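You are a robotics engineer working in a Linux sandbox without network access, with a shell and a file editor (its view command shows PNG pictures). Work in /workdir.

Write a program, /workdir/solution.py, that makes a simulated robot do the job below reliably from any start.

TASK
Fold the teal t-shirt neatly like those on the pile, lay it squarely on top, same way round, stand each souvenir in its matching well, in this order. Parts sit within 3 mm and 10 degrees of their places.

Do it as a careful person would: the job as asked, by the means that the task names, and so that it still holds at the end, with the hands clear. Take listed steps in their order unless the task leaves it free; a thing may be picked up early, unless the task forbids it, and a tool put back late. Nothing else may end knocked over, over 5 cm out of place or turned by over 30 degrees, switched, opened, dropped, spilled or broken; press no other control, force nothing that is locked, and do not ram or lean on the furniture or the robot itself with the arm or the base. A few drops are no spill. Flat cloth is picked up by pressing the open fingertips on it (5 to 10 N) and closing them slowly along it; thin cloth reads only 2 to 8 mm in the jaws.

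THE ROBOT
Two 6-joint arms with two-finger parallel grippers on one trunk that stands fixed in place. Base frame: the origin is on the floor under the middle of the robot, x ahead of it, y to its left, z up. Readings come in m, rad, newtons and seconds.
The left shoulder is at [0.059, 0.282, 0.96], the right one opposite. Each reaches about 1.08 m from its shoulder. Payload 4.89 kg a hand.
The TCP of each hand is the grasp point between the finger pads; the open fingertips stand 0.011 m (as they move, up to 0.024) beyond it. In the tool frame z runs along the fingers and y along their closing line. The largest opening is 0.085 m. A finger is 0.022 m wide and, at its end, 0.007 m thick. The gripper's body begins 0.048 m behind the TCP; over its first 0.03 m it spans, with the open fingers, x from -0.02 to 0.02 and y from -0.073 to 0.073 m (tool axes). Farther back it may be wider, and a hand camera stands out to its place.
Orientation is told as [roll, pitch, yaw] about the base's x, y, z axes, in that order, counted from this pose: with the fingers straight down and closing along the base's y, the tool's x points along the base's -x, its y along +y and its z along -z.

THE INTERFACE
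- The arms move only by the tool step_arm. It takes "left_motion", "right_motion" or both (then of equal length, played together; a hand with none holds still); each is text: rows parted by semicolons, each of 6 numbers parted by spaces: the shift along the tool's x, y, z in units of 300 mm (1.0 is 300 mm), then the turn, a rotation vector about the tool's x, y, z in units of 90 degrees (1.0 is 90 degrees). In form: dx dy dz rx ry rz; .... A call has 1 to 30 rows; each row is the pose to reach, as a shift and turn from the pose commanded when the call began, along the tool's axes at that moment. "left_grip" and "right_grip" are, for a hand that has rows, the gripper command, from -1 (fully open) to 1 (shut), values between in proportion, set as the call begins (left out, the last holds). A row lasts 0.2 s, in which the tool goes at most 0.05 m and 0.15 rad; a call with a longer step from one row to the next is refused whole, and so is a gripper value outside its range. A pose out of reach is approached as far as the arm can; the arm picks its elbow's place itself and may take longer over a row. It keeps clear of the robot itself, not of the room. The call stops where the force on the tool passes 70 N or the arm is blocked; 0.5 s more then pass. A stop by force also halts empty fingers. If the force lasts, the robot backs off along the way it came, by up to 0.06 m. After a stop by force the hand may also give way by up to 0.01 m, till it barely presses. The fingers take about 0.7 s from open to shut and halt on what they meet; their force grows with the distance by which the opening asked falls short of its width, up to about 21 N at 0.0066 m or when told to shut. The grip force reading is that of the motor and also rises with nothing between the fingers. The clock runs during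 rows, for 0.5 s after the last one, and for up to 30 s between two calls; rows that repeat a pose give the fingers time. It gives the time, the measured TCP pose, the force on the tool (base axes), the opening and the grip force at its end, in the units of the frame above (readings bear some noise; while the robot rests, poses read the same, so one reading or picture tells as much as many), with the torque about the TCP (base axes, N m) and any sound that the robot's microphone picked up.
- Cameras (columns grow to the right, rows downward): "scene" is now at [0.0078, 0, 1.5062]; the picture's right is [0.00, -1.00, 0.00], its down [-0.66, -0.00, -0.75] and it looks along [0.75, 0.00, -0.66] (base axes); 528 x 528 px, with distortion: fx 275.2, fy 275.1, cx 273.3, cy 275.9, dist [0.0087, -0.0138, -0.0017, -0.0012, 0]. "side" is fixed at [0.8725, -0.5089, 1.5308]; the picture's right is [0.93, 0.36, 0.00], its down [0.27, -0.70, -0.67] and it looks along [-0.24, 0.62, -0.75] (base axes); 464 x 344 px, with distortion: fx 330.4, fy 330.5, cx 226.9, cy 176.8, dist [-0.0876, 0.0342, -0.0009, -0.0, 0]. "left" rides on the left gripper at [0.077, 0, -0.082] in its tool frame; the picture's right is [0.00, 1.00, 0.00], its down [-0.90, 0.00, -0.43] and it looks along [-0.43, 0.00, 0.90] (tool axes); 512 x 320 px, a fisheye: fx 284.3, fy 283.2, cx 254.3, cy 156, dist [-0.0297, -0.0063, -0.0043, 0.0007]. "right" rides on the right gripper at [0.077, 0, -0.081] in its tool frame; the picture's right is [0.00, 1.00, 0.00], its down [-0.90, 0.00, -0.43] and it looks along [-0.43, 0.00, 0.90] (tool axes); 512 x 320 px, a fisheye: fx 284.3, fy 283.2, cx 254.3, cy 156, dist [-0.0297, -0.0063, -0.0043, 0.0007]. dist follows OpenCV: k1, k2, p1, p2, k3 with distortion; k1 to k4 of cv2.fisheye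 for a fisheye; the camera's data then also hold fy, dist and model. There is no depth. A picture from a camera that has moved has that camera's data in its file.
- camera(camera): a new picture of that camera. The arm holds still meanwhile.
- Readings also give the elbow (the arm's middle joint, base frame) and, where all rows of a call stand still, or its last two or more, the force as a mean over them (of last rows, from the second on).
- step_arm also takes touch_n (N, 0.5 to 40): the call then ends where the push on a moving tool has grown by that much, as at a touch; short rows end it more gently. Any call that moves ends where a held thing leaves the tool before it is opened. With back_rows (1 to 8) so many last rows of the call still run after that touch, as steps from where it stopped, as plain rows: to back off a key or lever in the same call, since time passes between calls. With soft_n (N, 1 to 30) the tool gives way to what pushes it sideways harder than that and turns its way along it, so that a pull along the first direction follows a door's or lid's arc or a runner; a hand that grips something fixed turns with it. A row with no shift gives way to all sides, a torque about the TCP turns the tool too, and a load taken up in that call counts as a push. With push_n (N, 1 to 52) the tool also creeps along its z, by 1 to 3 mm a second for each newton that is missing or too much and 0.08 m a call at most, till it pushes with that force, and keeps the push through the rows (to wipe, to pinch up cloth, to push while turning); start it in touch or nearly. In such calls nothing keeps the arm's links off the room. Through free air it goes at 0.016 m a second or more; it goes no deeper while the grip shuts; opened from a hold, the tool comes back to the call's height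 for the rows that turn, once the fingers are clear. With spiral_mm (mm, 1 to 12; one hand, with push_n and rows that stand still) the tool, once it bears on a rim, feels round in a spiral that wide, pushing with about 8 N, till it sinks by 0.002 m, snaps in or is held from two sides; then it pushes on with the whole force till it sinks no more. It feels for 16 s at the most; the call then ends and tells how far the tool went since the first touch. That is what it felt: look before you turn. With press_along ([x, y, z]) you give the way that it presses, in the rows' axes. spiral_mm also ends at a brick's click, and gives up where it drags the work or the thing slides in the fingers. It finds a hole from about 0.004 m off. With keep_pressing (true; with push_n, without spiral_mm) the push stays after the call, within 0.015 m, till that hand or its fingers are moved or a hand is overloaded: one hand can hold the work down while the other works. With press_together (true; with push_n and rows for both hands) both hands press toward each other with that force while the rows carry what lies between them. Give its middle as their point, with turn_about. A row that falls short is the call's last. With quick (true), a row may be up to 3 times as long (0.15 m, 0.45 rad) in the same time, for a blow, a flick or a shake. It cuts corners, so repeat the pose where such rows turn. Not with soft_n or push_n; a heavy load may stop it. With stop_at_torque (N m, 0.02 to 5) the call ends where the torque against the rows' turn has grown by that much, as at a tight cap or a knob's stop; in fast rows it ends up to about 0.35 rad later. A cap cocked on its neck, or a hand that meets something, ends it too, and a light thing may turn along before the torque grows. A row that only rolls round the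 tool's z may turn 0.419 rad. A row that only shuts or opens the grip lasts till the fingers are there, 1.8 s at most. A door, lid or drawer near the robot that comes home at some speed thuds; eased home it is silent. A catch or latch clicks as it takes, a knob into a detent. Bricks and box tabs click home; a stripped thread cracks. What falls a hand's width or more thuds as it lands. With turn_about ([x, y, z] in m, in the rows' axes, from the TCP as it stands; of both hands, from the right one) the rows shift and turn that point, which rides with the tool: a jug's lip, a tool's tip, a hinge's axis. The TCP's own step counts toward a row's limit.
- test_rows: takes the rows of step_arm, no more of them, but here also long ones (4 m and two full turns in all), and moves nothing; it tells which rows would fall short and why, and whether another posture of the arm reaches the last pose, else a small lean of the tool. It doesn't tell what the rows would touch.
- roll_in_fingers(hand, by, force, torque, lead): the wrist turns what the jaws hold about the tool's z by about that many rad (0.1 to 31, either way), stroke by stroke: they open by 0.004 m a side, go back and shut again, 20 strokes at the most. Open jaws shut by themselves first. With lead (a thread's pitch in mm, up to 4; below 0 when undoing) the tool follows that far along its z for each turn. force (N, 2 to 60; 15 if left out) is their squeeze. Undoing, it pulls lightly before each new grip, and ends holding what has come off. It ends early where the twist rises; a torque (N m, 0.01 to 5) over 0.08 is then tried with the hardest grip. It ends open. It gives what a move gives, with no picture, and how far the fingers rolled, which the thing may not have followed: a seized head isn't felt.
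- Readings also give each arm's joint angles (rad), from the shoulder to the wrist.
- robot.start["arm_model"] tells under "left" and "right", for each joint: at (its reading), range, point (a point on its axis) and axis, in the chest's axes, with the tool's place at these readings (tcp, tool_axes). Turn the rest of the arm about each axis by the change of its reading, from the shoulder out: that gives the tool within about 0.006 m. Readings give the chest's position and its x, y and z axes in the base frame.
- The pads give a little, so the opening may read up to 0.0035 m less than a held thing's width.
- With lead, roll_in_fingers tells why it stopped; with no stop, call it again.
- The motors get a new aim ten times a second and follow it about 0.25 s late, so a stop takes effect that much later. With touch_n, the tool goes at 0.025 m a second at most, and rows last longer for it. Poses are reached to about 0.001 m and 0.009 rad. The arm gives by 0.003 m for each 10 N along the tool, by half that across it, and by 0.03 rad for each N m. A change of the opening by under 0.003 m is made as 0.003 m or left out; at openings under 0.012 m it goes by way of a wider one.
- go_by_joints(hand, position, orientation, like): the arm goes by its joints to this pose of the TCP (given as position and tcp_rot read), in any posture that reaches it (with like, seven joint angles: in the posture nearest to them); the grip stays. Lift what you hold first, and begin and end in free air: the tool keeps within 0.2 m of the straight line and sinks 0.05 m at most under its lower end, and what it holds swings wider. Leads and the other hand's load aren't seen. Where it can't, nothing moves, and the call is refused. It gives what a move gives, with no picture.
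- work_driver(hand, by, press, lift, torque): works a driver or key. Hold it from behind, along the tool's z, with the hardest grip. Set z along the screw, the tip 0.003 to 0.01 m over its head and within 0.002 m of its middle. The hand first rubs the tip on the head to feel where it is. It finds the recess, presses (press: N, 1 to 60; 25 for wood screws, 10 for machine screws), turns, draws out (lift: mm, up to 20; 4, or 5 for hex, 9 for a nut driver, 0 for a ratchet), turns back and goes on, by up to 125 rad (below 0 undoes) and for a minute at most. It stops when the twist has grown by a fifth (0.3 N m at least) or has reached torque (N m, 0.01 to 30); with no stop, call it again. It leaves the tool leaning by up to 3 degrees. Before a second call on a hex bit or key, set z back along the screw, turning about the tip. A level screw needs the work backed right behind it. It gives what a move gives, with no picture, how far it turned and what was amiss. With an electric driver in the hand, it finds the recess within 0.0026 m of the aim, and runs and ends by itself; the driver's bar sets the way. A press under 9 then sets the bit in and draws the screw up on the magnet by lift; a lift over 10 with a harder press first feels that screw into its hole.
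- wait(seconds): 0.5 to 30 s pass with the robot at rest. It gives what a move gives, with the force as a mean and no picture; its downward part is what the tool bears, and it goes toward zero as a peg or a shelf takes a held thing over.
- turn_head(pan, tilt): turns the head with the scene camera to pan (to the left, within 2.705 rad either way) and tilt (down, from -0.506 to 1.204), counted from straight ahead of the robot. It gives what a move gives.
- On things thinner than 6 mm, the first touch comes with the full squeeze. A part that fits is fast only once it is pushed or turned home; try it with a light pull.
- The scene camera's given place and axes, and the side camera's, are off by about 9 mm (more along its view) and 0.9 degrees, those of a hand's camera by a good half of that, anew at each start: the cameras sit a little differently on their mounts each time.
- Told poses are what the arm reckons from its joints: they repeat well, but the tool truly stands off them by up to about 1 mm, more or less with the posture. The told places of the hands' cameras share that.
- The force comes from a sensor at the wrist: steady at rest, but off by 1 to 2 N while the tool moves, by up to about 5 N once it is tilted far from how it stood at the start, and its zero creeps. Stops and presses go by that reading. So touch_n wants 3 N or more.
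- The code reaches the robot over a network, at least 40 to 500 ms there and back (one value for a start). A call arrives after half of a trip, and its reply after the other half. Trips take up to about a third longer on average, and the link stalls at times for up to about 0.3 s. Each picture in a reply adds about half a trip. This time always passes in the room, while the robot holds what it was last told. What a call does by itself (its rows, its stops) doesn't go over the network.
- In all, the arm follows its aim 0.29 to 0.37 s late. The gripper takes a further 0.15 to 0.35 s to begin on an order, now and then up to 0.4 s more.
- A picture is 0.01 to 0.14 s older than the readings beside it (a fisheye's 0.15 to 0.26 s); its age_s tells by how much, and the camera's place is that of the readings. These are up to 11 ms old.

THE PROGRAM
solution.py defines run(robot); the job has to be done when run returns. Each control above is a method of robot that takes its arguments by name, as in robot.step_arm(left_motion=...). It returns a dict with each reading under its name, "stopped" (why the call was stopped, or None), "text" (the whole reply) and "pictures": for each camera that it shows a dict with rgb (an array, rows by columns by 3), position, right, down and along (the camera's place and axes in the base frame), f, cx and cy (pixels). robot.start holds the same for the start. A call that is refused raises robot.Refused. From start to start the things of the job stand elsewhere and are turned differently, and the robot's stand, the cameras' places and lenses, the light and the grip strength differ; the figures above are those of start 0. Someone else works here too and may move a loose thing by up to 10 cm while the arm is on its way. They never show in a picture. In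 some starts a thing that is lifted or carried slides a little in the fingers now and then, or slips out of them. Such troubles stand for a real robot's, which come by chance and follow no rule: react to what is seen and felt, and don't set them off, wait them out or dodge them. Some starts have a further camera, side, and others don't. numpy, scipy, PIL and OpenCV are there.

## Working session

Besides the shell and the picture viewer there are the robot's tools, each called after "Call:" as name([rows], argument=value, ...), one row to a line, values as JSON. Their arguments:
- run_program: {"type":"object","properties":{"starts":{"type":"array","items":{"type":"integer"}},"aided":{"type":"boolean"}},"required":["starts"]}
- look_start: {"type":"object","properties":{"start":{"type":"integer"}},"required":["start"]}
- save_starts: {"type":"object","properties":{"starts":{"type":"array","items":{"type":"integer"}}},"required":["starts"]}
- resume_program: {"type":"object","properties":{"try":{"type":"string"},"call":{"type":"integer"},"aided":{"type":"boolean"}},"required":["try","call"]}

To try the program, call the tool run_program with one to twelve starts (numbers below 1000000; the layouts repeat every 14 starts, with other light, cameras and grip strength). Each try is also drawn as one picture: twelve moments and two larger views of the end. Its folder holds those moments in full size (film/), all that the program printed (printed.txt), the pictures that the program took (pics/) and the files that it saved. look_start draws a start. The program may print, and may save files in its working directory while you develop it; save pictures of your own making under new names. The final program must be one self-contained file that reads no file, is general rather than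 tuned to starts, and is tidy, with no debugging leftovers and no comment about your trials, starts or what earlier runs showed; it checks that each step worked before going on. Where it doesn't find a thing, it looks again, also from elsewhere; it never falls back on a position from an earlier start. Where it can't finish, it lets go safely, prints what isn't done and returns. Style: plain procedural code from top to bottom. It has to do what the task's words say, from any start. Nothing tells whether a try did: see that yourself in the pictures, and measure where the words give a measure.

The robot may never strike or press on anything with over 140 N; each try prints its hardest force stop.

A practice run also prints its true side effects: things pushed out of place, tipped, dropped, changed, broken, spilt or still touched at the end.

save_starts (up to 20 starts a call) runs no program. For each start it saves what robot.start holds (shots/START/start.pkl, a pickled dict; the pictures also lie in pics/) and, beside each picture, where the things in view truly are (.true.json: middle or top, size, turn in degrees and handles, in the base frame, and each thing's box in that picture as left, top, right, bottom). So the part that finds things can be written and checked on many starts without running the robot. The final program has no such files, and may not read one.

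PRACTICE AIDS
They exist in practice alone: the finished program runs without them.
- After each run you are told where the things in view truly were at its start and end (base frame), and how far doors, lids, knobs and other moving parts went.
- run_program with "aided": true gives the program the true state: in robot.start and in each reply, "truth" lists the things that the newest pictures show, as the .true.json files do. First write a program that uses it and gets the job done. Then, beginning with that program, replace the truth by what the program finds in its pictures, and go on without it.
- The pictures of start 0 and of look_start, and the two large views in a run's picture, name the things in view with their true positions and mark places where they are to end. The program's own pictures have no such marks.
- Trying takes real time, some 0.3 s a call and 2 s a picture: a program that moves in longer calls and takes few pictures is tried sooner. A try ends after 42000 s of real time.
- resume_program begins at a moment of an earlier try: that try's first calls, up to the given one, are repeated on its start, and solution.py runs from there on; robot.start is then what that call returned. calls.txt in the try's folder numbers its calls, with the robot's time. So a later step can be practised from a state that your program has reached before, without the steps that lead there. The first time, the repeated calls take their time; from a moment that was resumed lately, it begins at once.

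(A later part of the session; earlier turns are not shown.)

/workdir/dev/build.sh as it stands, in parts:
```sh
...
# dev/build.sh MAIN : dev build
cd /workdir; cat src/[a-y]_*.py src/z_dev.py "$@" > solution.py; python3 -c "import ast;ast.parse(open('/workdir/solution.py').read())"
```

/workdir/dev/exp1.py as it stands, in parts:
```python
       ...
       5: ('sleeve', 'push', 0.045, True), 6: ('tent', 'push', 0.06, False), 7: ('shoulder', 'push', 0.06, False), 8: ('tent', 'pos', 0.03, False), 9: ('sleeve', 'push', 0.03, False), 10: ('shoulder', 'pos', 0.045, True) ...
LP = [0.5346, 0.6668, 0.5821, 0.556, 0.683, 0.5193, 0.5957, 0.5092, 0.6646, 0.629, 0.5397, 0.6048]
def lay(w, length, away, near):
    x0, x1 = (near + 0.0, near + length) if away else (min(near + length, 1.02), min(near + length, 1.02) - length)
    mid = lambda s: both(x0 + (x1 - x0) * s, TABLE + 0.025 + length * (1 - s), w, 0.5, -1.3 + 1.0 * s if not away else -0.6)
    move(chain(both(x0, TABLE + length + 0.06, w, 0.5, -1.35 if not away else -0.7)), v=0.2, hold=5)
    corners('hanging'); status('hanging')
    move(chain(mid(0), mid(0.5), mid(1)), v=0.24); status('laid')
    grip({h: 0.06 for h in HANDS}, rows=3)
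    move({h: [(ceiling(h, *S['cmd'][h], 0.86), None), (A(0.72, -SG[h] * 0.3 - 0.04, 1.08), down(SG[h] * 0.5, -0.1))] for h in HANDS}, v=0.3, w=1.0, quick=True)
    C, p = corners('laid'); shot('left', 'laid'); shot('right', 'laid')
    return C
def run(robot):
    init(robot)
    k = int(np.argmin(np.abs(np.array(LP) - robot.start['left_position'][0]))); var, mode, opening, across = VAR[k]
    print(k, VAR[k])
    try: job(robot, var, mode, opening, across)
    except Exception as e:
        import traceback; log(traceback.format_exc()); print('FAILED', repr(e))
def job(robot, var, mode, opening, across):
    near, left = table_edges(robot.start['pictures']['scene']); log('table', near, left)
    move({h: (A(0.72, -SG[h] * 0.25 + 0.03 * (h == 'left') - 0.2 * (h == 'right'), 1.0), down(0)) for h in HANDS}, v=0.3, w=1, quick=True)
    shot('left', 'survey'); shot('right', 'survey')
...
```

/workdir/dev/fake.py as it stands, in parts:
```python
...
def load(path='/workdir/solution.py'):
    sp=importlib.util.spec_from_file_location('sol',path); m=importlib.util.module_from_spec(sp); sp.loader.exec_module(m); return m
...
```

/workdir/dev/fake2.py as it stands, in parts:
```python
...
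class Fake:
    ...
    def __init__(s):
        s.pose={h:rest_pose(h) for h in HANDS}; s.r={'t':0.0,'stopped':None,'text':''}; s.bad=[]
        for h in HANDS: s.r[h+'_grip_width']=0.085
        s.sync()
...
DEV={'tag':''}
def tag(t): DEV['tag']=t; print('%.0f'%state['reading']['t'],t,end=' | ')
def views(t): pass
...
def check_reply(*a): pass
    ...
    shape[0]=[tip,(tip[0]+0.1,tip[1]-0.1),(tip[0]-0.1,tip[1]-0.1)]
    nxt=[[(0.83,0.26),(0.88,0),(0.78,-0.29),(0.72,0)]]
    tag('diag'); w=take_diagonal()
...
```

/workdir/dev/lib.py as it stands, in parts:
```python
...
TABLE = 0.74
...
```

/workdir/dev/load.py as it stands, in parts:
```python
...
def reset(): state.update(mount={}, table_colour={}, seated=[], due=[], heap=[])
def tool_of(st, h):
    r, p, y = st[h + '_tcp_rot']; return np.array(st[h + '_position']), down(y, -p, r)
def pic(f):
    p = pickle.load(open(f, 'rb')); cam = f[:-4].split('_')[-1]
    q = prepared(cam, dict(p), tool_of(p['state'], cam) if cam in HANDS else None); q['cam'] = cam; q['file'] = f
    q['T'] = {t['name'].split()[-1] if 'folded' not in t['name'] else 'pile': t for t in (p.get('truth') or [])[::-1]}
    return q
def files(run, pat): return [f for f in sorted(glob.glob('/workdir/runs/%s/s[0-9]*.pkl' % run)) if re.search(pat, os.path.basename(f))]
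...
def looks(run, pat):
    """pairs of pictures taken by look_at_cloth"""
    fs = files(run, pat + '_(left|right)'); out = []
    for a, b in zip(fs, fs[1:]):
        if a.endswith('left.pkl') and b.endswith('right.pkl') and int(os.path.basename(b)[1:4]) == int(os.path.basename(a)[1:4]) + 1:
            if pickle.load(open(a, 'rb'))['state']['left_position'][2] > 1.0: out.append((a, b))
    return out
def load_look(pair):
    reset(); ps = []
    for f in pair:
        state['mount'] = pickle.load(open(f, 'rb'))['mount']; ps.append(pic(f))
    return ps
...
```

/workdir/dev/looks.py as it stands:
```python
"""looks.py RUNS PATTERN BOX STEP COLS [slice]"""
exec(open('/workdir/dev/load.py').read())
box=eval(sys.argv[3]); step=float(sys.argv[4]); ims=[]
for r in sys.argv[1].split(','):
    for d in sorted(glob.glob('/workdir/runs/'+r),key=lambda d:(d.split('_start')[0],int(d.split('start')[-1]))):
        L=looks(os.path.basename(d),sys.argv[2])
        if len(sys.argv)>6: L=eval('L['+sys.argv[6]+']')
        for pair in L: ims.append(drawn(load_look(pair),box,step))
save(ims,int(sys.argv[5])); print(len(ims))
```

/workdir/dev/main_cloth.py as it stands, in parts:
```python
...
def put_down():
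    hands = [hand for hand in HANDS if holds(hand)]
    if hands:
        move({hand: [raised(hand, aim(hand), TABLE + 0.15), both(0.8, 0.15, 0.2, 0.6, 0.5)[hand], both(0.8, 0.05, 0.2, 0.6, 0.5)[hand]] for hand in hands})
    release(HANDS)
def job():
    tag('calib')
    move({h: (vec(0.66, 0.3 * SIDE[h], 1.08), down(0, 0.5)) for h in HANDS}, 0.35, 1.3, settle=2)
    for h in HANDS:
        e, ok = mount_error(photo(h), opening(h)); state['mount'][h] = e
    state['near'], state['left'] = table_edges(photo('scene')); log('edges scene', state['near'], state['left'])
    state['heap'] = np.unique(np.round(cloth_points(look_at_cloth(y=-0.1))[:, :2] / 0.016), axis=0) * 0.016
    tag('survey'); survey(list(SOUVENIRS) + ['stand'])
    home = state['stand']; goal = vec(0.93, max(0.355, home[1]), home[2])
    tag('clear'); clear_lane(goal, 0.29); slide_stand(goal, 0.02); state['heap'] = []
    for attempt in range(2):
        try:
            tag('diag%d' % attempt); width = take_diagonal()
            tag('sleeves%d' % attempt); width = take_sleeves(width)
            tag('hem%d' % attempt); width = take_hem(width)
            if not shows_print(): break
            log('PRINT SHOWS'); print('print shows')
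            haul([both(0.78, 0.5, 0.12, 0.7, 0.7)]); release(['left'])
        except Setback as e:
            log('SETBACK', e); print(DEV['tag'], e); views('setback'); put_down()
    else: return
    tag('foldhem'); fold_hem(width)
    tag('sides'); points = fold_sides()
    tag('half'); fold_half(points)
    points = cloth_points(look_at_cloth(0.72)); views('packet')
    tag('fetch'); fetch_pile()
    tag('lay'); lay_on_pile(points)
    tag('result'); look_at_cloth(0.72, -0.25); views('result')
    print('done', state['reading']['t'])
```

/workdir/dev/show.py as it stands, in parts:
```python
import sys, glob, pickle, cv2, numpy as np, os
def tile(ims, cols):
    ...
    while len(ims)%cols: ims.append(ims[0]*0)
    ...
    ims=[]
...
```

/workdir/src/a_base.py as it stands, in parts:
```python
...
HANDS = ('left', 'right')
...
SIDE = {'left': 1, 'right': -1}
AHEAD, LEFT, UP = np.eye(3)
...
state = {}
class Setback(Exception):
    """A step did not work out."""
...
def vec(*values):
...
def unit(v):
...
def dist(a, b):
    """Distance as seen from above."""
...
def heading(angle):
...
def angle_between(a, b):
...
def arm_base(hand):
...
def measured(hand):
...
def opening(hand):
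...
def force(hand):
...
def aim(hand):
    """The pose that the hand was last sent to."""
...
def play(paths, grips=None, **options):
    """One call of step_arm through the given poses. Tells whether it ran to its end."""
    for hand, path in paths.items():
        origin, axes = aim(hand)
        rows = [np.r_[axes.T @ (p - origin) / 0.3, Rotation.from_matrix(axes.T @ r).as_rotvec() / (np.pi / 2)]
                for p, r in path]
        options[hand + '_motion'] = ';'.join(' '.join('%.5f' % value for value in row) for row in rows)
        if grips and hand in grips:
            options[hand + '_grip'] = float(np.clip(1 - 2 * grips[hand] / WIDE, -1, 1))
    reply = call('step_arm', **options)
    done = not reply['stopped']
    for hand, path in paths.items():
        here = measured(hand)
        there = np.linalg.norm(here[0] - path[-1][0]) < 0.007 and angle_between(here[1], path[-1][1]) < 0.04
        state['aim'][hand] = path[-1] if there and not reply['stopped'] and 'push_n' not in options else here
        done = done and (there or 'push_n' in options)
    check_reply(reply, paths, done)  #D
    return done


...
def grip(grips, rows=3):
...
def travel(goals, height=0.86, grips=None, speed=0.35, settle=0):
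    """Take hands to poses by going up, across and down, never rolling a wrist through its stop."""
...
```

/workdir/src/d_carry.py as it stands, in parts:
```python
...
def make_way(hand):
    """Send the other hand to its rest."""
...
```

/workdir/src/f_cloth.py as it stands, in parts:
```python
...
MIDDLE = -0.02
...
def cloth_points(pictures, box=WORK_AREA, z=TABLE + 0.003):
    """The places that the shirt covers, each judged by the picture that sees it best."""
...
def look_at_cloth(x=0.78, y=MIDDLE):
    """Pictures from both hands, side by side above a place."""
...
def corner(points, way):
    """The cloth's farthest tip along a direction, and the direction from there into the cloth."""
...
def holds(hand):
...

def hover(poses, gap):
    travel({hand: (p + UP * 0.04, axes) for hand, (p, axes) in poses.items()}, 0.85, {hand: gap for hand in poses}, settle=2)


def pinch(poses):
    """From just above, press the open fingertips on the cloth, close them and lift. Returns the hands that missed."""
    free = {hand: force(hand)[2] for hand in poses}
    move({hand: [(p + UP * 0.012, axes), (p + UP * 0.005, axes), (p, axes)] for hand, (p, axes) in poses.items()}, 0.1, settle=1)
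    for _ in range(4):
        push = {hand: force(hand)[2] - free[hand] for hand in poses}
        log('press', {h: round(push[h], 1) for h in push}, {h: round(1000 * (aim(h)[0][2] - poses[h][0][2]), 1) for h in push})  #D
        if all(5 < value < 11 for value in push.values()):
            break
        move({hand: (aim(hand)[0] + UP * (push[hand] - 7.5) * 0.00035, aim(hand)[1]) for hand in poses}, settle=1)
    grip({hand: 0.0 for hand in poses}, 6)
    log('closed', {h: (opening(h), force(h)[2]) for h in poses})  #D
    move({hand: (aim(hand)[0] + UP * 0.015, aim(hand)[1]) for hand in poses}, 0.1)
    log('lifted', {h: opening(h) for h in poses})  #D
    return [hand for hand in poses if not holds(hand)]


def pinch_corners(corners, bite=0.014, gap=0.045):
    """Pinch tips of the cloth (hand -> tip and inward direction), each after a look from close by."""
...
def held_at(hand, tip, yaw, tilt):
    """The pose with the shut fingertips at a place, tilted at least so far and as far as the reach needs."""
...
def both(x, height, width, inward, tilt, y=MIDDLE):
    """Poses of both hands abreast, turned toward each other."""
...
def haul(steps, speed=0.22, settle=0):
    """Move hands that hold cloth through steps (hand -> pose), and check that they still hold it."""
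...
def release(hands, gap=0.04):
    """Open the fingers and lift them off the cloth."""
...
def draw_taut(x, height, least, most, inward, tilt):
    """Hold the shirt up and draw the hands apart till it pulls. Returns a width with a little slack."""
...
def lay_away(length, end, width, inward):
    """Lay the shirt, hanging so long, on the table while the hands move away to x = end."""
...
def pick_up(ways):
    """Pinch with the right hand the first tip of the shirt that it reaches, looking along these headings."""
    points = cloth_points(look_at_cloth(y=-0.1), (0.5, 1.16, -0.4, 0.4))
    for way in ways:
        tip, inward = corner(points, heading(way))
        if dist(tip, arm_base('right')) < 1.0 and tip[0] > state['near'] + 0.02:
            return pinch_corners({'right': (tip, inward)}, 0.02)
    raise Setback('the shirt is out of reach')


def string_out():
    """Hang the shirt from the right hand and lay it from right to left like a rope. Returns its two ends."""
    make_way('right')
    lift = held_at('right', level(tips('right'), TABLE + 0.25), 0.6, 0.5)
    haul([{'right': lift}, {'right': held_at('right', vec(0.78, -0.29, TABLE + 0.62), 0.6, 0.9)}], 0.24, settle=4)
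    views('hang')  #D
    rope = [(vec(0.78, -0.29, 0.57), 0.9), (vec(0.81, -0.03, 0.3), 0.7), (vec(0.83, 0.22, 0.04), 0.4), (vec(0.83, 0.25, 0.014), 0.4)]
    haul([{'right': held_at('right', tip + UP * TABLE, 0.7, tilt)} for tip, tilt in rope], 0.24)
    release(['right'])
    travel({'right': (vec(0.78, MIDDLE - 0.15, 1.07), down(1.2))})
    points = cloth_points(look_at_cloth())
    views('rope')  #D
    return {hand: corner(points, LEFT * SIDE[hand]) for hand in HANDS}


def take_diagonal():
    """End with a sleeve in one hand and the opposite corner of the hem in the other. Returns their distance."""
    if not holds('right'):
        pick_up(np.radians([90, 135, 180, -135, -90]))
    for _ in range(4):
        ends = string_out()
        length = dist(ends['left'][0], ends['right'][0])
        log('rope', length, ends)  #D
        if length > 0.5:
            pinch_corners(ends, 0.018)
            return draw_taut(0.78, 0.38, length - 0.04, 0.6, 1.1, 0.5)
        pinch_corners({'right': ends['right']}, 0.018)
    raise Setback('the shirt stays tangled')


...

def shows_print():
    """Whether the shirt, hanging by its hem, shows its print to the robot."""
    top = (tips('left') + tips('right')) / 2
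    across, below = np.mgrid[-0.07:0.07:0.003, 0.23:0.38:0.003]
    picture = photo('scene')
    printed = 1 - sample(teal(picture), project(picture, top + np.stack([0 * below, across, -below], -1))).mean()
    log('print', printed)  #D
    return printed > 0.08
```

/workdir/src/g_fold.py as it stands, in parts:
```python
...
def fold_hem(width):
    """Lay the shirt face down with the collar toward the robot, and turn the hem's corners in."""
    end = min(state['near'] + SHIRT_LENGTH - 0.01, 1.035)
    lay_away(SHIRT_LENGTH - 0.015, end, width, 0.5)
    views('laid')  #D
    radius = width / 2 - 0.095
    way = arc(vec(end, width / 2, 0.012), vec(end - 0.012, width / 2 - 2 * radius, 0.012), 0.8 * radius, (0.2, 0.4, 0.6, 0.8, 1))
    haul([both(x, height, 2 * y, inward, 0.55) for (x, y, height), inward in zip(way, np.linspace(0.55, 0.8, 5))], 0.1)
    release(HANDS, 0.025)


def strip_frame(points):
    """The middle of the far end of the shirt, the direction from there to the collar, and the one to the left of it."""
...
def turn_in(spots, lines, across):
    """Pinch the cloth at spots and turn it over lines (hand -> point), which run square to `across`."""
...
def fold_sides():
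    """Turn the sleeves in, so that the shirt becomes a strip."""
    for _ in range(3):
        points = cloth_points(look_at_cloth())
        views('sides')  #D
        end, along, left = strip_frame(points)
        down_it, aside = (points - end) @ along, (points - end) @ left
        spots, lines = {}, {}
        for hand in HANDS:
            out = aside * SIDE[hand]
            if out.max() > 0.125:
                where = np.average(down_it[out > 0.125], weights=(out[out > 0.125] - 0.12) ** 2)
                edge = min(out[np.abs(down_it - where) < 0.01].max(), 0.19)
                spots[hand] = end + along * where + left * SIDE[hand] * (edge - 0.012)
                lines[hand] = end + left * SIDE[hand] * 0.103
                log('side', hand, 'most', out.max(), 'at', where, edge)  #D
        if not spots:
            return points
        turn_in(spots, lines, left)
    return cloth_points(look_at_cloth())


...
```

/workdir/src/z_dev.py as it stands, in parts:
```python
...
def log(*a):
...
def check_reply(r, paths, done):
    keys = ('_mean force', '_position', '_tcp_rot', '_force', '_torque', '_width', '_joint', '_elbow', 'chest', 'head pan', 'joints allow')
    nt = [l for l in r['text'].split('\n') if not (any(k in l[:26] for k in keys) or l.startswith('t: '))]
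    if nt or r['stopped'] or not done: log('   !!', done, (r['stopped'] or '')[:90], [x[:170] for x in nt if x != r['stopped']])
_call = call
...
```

View /workdir/v/a.png

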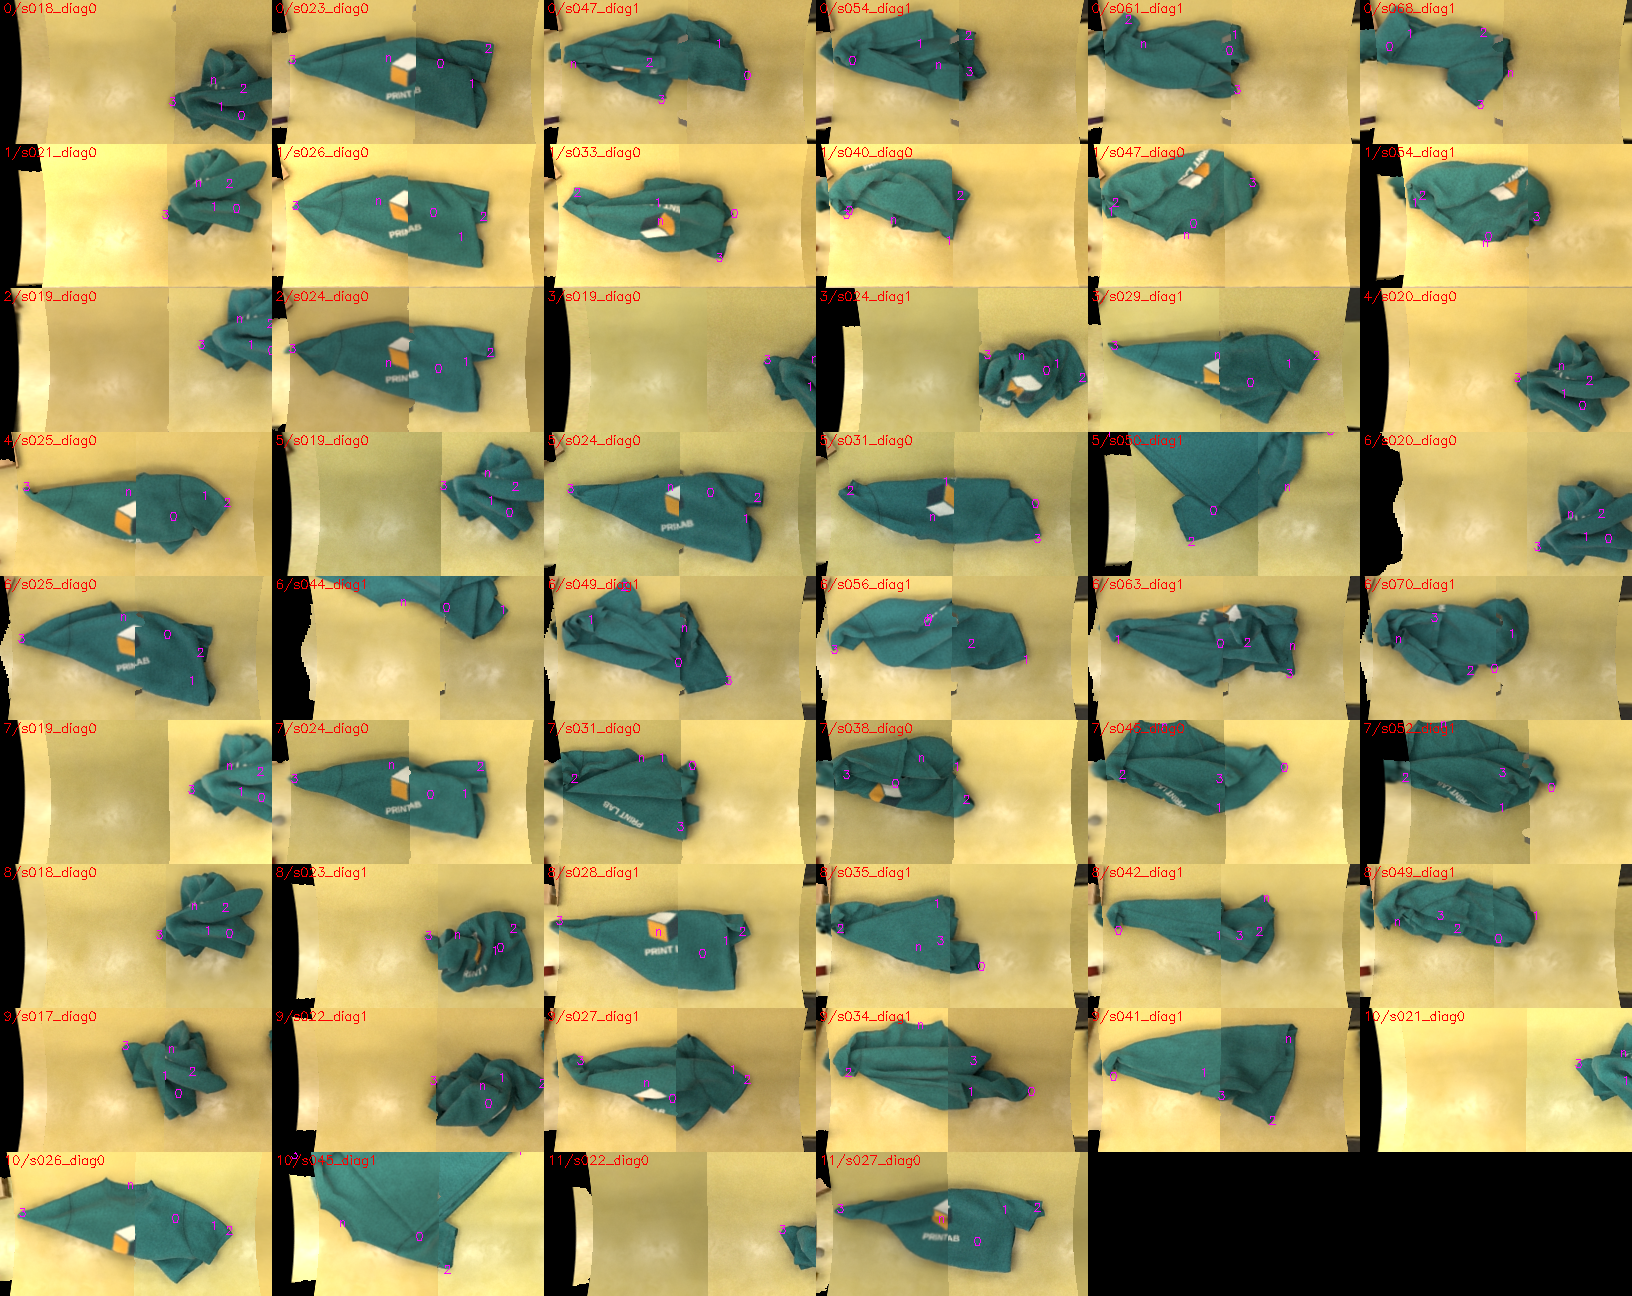

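```bash
cd /workdir && grep -n "" runs/006_start3/calls.txt | awk '$2>144 && $2<151' ; grep -n "def send" -A22 dev/lib.py | head -50; grep -n "def grip" -A5 dev/lib.py; python3 - <<'E'
exec(open('/workdir/dev/load.py').read())
for s,goal in ((3,held_at('right', vec(0.78, -0.29, TABLE + 0.62), 0.6, 0.9)),(8,held_at('right', vec(0.78, -0.29, TABLE + 0.62), 0.6, 0.9)),(4,held_at('right', vec(0.83,0.25,0.754),0.7,0.4))):
    p=pickle.load(open(files('013_start%d'%s,'setback_scene')[0],'rb')); t=tool_of(p['state'],'right'); print(s,t[0]-goal[0],angle_between(t[1],goal[1]),p['state']['right_force'],p['state']['right_ft_torque'])
for s in (5,2,7):
    p=pickle.load(open(files('013_start%d'%s,'hang_scene')[0],'rb')); t=tool_of(p['state'],'right'); goal=held_at('right', vec(0.78, -0.29, TABLE + 0.62), 0.6, 0.9); print(s,t[0]-goal[0],angle_between(t[1],goal[1]),p['state']['right_gripper_force'])
E
grep -h "closed" -B1 runs/013_start*/log.txt | grep -v '^--' | awk -F'[][|]' '/closed/{print $2-t} !/closed/ && !/!!/{t=$2}' | head -0; for s in 0 1 2 3 4 6 8 11; do grep "press\|closed" runs/013_start$s/log.txt | awk -F'[][|]' '/closed/{printf "%.1f ", $2-t} /press/{t=$2}'; echo; done
```

```text
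86:86 145.4 s step_arm
87:87 145.6 s camera
88:88 146.9 s step_arm
89:89 149.5 s step_arm
90:90 149.6 s camera
91:91 150.7 s step_arm
92:92 150.9 s camera
37:def send(paths, grips=None, **kw):
38-    a = {}
39-    for h, path in paths.items():
40-        p0, Rr = S['cmd'][h]
41-        a[h + '_motion'] = ';'.join(' '.join('%.5f' % v for v in np.r_[Rr.T @ (p - p0) / 0.3, Ro.from_matrix(Rr.T @ R).as_rotvec() / (np.pi / 2)]) for p, R in path)
42-        if grips and h in grips: a[h + '_grip'] = float(np.clip(1 - 2 * grips[h] / 0.085, -1, 1))
43-    r = call('step_arm', **a, **kw)
44-    for h, path in paths.items():
45-        m = meas(h)
46-        ok = not r['stopped'] and 'push_n' not in kw and np.linalg.norm(m[0] - path[-1][0]) < 0.006 and Ro.from_matrix(m[1].T @ path[-1][1]).magnitude() < 0.03
47-        S['cmd'][h] = path[-1] if ok else m
48-    nt = notes(r)
49-    if nt or r['stopped']: log('   !!', (r['stopped'] or '')[:110], [x[:150] for x in nt if x != r['stopped']])
50-    return r
51-def move(tg, v=0.2, w=0.6, grips=None, hold=0, **kw):
52-    """tg: hand -> pose or list of poses (same count)"""
53-    tg = {h: (t if isinstance(t, list) else [t]) for h, t in tg.items()}
54-    paths = {h: [] for h in tg}
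55-    last = {h: S['cmd'][h] for h in tg}
56-    for i in range(len(next(iter(tg.values())))):
57-        n = 1
58-        nx = {h: (np.array(tg[h][i][0], float) if tg[h][i][0] is not None else last[h][0], tg[h][i][1] if tg[h][i][1] is not None else last[h][1]) for h in tg}
59-        for h in tg:
71:def grip(g, rows=1, **kw):
72-    return send({h: [S['cmd'][h]] * rows for h in g}, g, **kw)
73-def shot(c, name=None):
74-    r = call('camera', camera=c)
75-    p = r['pictures'][c]
76-    S['n'] += 1
3 [ 0.0006 -0.0037 -0.0063] 0.007187958029034031 [-0.7, 0.7, -0.4] [-0.05, -0.07, -0.07]
8 [ 0.0028 -0.0018 -0.0062] 0.009372758788284436 [4.4, 0.0, -3.3] [0.24, 0.29, 0.32]
4 [ 0.007  -0.0046 -0.0021] 0.015235609870216387 [0.5, 0.6, 0.8] [-0.18, 0.1, -0.06]
5 [ 0.0018 -0.0019 -0.0059] 0.006324554371652687 5.1
2 [-0.0007 -0.0013  0.0001] 0.0034377453755396964 23.2
7 [-0.0007 -0.0001  0.0005] 0.005602563339452091 3.5
4.2 4.4 7.2 7.2 3.6 7.2 3.8 3.8 
7.0 4.7 7.0 4.2 3.4 4.4 4.2 4.2 
3.3 4.2 7.0 4.0 3.5 3.3 3.0 
4.0 2.6 6.8 2.8 6.8 2.9 4.0 2.8 
3.4 1.6 3.1 6.7 
6.8 4.0 3.9 3.6 3.9 5.0 3.4 3.7 
2.7 4.1 3.8 3.7 6.8 4.0 
6.8 4.2 6.8 6.8 4.0 2.8 2.6 3.0 6.8 
```

```bash
cd /workdir && python3 dev/looks.py '013_start0,013_start2,013_start3,013_start4,013_start11' 'hem.|sides|half' '(0.5,1.1,-0.33,0.3)' 0.002 5
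```

```text
17
```

View /workdir/v/a.png

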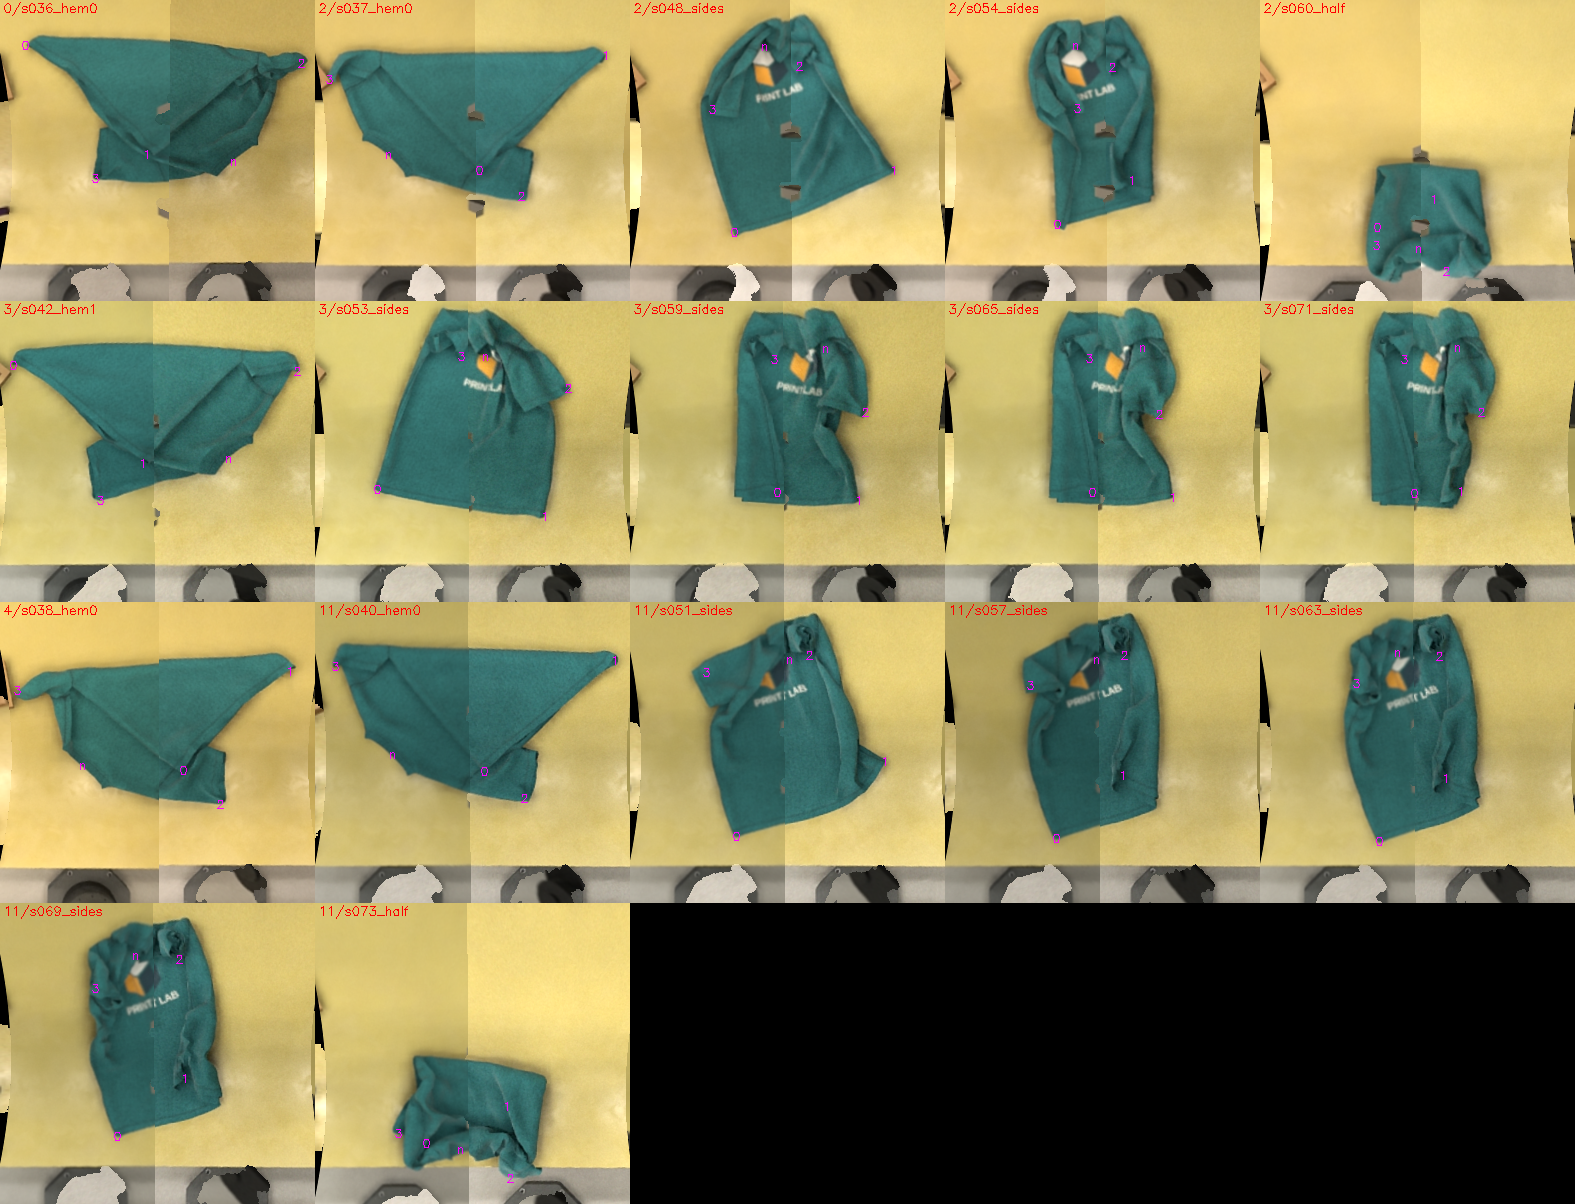

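```bash
cd /workdir && python3 - <<'E'
import glob,re,pickle,os
out=[]
for d in sorted(glob.glob('/workdir/runs/006_start*'))+['/workdir/runs/007_start4','/workdir/runs/008_start6']:
    L=open(d+'/log.txt').read().split('\n'); r=[]
    for i,l in enumerate(L):
        if re.search(r'\] (pinched|heap|\w*nipped)',l):
            j=max(k for k in range(i) if 'down' in L[k][:30]); t=lambda s: float(s[1:s.index(']')])
            r.append('%.1f/%s'%(t(l)-t(L[j]),','.join(re.findall(r'w=0.0(0\d\d) gf=([\d.]+)',l)[-1]) if re.findall(r'w=0.0(0\d\d) gf=([\d.]+)',l) else '-'))
    print(d[-10:],r)
for s in (0,1,2,5,7,8):
    d='/workdir/runs/013_start%d'%s; r=[]
    for f in sorted(glob.glob(d+'/s*_scene.pkl')):
        if 'hang' in f or 'taut' in f:
            st=pickle.load(open(f,'rb'))['state']; r.append((round(st['t']),round(st['right_grip_width']*1000,1),st['right_gripper_force'],st['left_gripper_force']))
    print(s,r)
E
grep -h "closed\|press" runs/013_start1/log.txt | sed 's/np.float64//g' | head -30
```

```text
006_start0 ['4.0/068,17.7', '7.0/023,21.0']
006_start1 ['7.1/067,14.2', '2.7/004,31.0']
06_start10 ['4.3/067,13.4', '6.8/036,23.8']
06_start11 ['6.8/060,19.4', '6.8/020,37.5']
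006_start2 ['3.8/065,19.2', '4.3/027,22.6']
006_start3 ['6.7/089,16.2', '2.6/023,34.8', '3.6/040,34.2']
006_start4 ['3.4/072,20.1', '6.4/027,8.6']
006_start5 ['3.4/071,24.5', '3.6/036,31.7', '6.6/036,32.0']
006_start6 ['6.8/068,16.3', '6.7/027,3.9']
006_start7 ['6.8/076,10.3']
006_start8 ['4.0/082,18.3', '2.3/031,6.1']
006_start9 ['3.7/077,12.0', '6.8/035,4.6', '6.7/016,1.6']
007_start4 ['3.1/046,23.8', '2.7/015,23.9', '2.7/027,23.9', '3.1/000,18.3']
008_start6 ['6.8/052,6.0', '3.6/036,29.6', '3.8/036,29.9', '2.8/016,29.4']
0 [(151, 4.0, 21.0, 0.1), (192, 4.0, 21.2, 20.6), (229, 4.0, 20.9, 6.2), (274, 4.4, 4.8, 20.7), (289, 4.0, 4.6, 0.0), (327, 6.8, 11.3, 0.1), (370, 6.4, 9.5, 0.0), (410, 6.8, 13.9, 0.1)]
1 [(188, 4.4, 4.1, 0.0), (228, 3.6, 31.2, 0.1), (269, 4.4, 30.5, 0.1), (307, 4.4, 30.5, 0.0)]
2 [(160, 3.2, 23.2, 0.2), (198, 4.9, 22.9, 23.2), (235, 3.5, 5.5, 23.0), (271, 4.1, 22.9, 22.6)]
5 [(140, 3.6, 5.1, 0.1), (181, 4.1, 6.3, 0.1), (216, 4.3, 11.1, 19.6), (247, 4.3, 10.9, 5.7)]
7 [(136, 4.0, 3.5, 0.0), (167, 4.8, 25.9, 0.1), (196, 6.8, 18.8, 0.0), (225, 6.8, 17.8, 0.0)]
8 [(140, 3.9, 22.7, 0.2), (170, 3.9, 23.0, 0.1), (201, 3.5, 22.7, 0.0), (235, 5.9, 9.9, 0.0)]
[169.4|462] press {'right': (5.0)} {'right': (0.0)}
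[170.8|508] press {'right': (6.2)} {'right': (-0.9)}
[177.8|753] closed {'right': (0.0048, (10.5))}
[213.4|1895] press {'right': (6.1)} {'right': (0.0)}
[218.1|2159] closed {'right': (0.0036, (9.4))}
[253.2|2992] press {'right': (9.5)} {'right': (0.0)}
[260.2|3453] closed {'right': (0.0063, (14.5))}
[291.7|4343] press {'right': (3.9)} {'right': (0.0)}
[293.2|4389] press {'right': (5.2)} {'right': (-1.3)}
[297.4|4540] closed {'right': (0.0048, (8.6))}
[329.5|5174] press {'right': (5.7)} {'right': (0.0)}
[332.9|5315] closed {'right': (0.0076, (9.3))}
[352.0|5633] press {'right': (0.3)} {'right': (200.5)}
[354.3|5638] press {'right': (0.1)} {'right': (198.0)}
[355.7|5641] press {'right': (0.7)} {'right': (195.4)}
[357.1|5644] press {'right': (0.5)} {'right': (193.0)}
[361.5|5653] closed {'right': (0.0, (0.3))}
[366.3|5667] press {'right': (0.2)} {'right': (196.0)}
[367.8|5670] press {'right': (0.4)} {'right': (193.5)}
[369.2|5673] press {'right': (0.5)} {'right': (191.0)}
[370.5|5676] press {'right': (0.4)} {'right': (188.5)}
[374.7|5685] closed {'right': (0.0, (-0.5))}
[379.8|5697] press {'right': (0.2)} {'right': (195.9)}
[381.1|5699] press {'right': (0.4)} {'right': (193.4)}
[382.6|5702] press {'right': (0.5)} {'right': (190.9)}
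[383.9|5704] press {'right': (0.4)} {'right': (188.4)}
[388.1|5714] closed {'right': (0.0, (-0.1))}
```

```bash
cd /workdir && python3 - <<'E'
s=open('src/a_base.py').read()
old=s[s.index("    done = not reply['stopped']\n"):s.index("    check_reply(reply, paths, done)")]
new='''    done = not reply['stopped'] and 'out of reach' not in reply['text']
    for hand, path in paths.items():
        kept = done and 'push_n' not in options and np.linalg.norm(measured(hand)[0] - path[-1][0]) < 0.02
        state['aim'][hand] = path[-1] if kept else measured(hand)
'''
s=s.replace(old,new); open('src/a_base.py','w').write(s)
s=open('src/z_dev.py').read()
s=s.replace("    if nt or r['stopped'] or not done:","""    for h, p in paths.items():
        e, a = np.linalg.norm(measured(h)[0] - p[-1][0]), angle_between(measured(h)[1], p[-1][1])
        if done and (e > 0.005 or a > 0.04): log('   off', h, e, a, force(h))
    if nt or r['stopped'] or not done:""")
open('src/z_dev.py','w').write(s)

s=open('src/f_cloth.py').read()
s=s.replace('''def hover(poses, gap):
    travel({hand: (p + UP * 0.04, axes) for hand, (p, axes) in poses.items()}, 0.85, {hand: gap for hand in poses}, settle=2)
''','''def hover(poses, gap):
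    above = {hand: (p + UP * 0.04, axes) for hand, (p, axes) in poses.items()}
    if not travel(above, 0.85, {hand: gap for hand in poses}, settle=2):
        raise Setback('the arms were held up')
''')
s=s.replace("[(p + UP * 0.012, axes), (p + UP * 0.005, axes), (p, axes)] for hand, (p, axes) in poses.items()}, 0.1, settle=1)","[(p + UP * z, axes) for z in (0.012, 0.004, -0.0007)] for hand, (p, axes) in poses.items()}, 0.15, settle=1)")
s=s.replace('''    grip({hand: 0.0 for hand in poses}, 6)
    log('closed', {h: (opening(h), force(h)[2]) for h in poses})  #D
''','''    for rows in (3, 2, 2):
        grip({hand: 0.0 for hand in poses}, rows)
        log('closed', {h: (opening(h), float(force(h)[2]), state['reading'][h + '_gripper_force']) for h in poses})  #D
        if all(opening(hand) < 0.007 for hand in poses):
            break
''')
s=s.replace("{h: round(push[h], 1) for h in push}, {h: round(1000 * (aim(h)[0][2] - poses[h][0][2]), 1) for h in push}","np.array(list(push.values())), np.array([1000 * (aim(h)[0][2] - poses[h][0][2]) for h in push])")
s=s.replace('''        if dist(tip, arm_base('right')) < 1.0 and tip[0] > state['near'] + 0.02:
''','''        if dist(tip, arm_base('right')) < 1.0 and tip[0] > state['near'] + 0.02:
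            make_way('right')
''')
s=s.replace('''    return {hand: corner(points, LEFT * SIDE[hand]) for hand in HANDS}
''','''    return {'left': corner(points, LEFT), 'right': corner(points, heading(-1.15))}
''')
old=s[s.index("def take_diagonal():"):s.index("def shows_print():")]
new='''def near_corners(points):
    return {hand: corner(points, unit(LEFT * SIDE[hand] - AHEAD)) for hand in HANDS}


def shows_hem(points):
    """Whether the cloth ends toward the robot in a straight edge between two square corners, as wide as the hem."""
    left, right = (tip for tip, _ in near_corners(points).values())
    across, half = unit(left - right), dist(left, right) / 2
    aside, inward = np.abs((points - (left + right) / 2) @ across), (points - left) @ np.cross(across, UP)
    band = inward < 0.13
    inside = band & (inward > -0.02) & (aside < half + 0.035)
    filled, stray = (inside & (aside < half)).sum() * 0.002 ** 2 / (0.26 * half), (band & ~inside).sum() * 0.002 ** 2
    log('hem?', 2 * half, filled, stray * 1e4)  #D
    return 0.14 < half < 0.185 and filled > 0.9 and stray < 0.0006


def take_hem():
    """Take the shirt by two tips and lay it out, till the hem shows; then hold it up by the hem. Returns the width."""
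    if not holds('right'):
        pick_up(np.radians([90, 135, 180, -135, -90]))
    corners = string_out()
    for _ in range(3):
        apart = dist(corners['left'][0], corners['right'][0])
        log('tips', apart)  #D
        pinch_corners(corners, 0.018)
        width = draw_taut(0.78, 0.39, min(apart, 0.53) - 0.03, 0.58, 1.0, 0.5)
        if width < 0.42:
            break
        DEV['tag'] = 'spread'  #D
        lay_away(0.35, state['near'] + 0.42, width, 0.6)
        release(HANDS)
        points = cloth_points(look_at_cloth())
        views('spread')  #D
        corners = near_corners(points)
        if shows_hem(points):
            apart = dist(corners['left'][0], corners['right'][0])
            DEV['tag'] = 'hem'  #D
            pinch_corners(corners)
            haul([both(0.76, 0.25, apart - 0.035, 0.7, 0.4)])
            return draw_taut(0.7, 0.53, apart - 0.035, 0.34, 0.7, 0.7)
        other = min(HANDS, key=lambda hand: (corners[hand][0] - LEFT * MIDDLE) @ (LEFT * SIDE[hand] - AHEAD))
        corners[other] = corner(points, LEFT * SIDE[other])
    raise Setback('the shirt stays tangled')


'''
s=s.replace(old,new)
open('src/f_cloth.py','w').write(s)

s=open('src/g_fold.py').read()
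s=s.replace("    views('laid')  #D\n","    views('laid')  #D\n    if DEV.get('flat'): return release(HANDS)  #D\n")
open('src/g_fold.py','w').write(s)

s=open('dev/main_cloth.py').read()
old=s[s.index("    for attempt in range(2):"):s.index("    tag('sides');")]
new='''    LP = [0.5346, 0.6668, 0.5821, 0.556, 0.683, 0.5193, 0.5957, 0.5092, 0.6646, 0.629, 0.5397, 0.6048]
    k = int(np.argmin(np.abs(np.array(LP) - state['robot'].start['left_position'][0]))); DEV['flat'] = k % 2
    for attempt in range(2):
        try:
            tag('rope'); width = take_hem()
            if not shows_print(): break
            log('PRINT SHOWS'); print('print shows'); return
        except Setback as e:
            log('SETBACK', e); print(DEV['tag'], e); views('setback')
            if DEV['tag'] != 'rope': return
            put_down()
    else: return
    tag('foldhem'); fold_hem(width)
    if DEV['flat']:
        for where in (0.365, 0.05):
            tag('flat'); points = cloth_points(look_at_cloth()); views('flat')
            if where > 0.3: end, along, left = strip_frame(points)
            down_it, aside = (points - end) @ along, (points - end) @ left
            spots = {h: end + along * where + left * SIDE[h] * (min((aside * SIDE[h])[np.abs(down_it - where) < 0.01].max(), 0.19) - 0.012) for h in HANDS}
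            log('spots', spots); turn_in(spots, {h: end + left * SIDE[h] * (0.103 if where > 0.3 else 0.098) for h in HANDS}, left)
'''
s=s.replace(old,new); open('dev/main_cloth.py','w').write(s)
s=open('src/g_fold.py').read()
s=s.replace("    for _ in range(3):\n        points = cloth_points(look_at_cloth())\n        views('sides')","    for _ in range(1 if DEV.get('flat') else 2):\n        points = cloth_points(look_at_cloth())\n        views('sides')")
open('src/g_fold.py','w').write(s)
s=open('dev/fake2.py').read()
old=s[s.index("    nxt=[[(0.83,0.26)"):s.index("    tag('foldhem')")]
new='''    nxt=[[(0.83,0.26),(0.88,0),(0.84,-0.25),(0.72,0)],[(near+.42,0.28),(near+.42,-0.3),(near+0.24,-0.18),(near+0.12,-0.19),(near+0.2,0.1)],[(near+.42,0.15),(near+.42,-0.19),(near+0.07,-0.18),(near+0.07,0.14)]]
    tag('hem'); w=take_hem()
'''
s=s.replace(old,new).replace("s.r[h+'_grip_width']=0.085","s.r[h+'_grip_width']=0.085; s.r[h+'_gripper_force']=0"); open('dev/fake2.py','w').write(s)
E
python3 dev/fake2.py; cat > dev/t25.py <<'E'
exec(open('/workdir/dev/load.py').read())
def log(*a): print('   ',np.round(a[1:],3))
for run in ('013_start0','013_start2','013_start3','013_start4','013_start5','013_start6','013_start9','013_start10','013_start11'):
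    for pair in looks(run,'hem.'): print(run,shows_hem(cloth_points(load_look(pair))))
for run in ('006_start3','006_start5','006_start9'):
    fs=files(run,'_laid_(left|right)')[:2]; reset(); print(run,shows_hem(cloth_points([pic(f) for f in fs])))
E
python3 dev/t25.py
```

```text
0 hem | 88 foldhem | 100 sides | 117 half | 132 lay | 153 result | 155 end | 
   (97.6, 'foldhem', 'close', np.float64(0.024))
   (111.6, 'sides', 'close', np.float64(0.022))
0 hem | 86 foldhem | 97 sides | 114 half | 130 lay | 151 result | 153 end | 
   (109.0, 'sides', 'close', np.float64(0.022))
0 hem | 86 foldhem | 97 sides | 114 half | 130 lay | 151 result | 152 end | 
   (109.0, 'sides', 'close', np.float64(0.022))
    [ 0.328  1.071 52.96 ]
013_start0 False
    [ 0.345  1.066 56.08 ]
013_start2 False
    [ 0.332  1.057 63.12 ]
013_start3 False
    [ 0.329  1.06  63.8  ]
013_start4 False
    [ 0.239  1.032 55.8  ]
013_start5 False
    [ 0.499  0.833 11.92 ]
013_start6 False
    [ 0.48  0.92 67.92]
013_start9 False
    [ 0.251  0.997 67.24 ]
013_start10 False
    [ 0.345  1.081 57.2  ]
013_start11 False
    [0.323 1.086 0.   ]
006_start3 True
    [0.333 1.043 0.   ]
006_start5 True
    [0.34  1.113 2.72 ]
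006_start9 True
```

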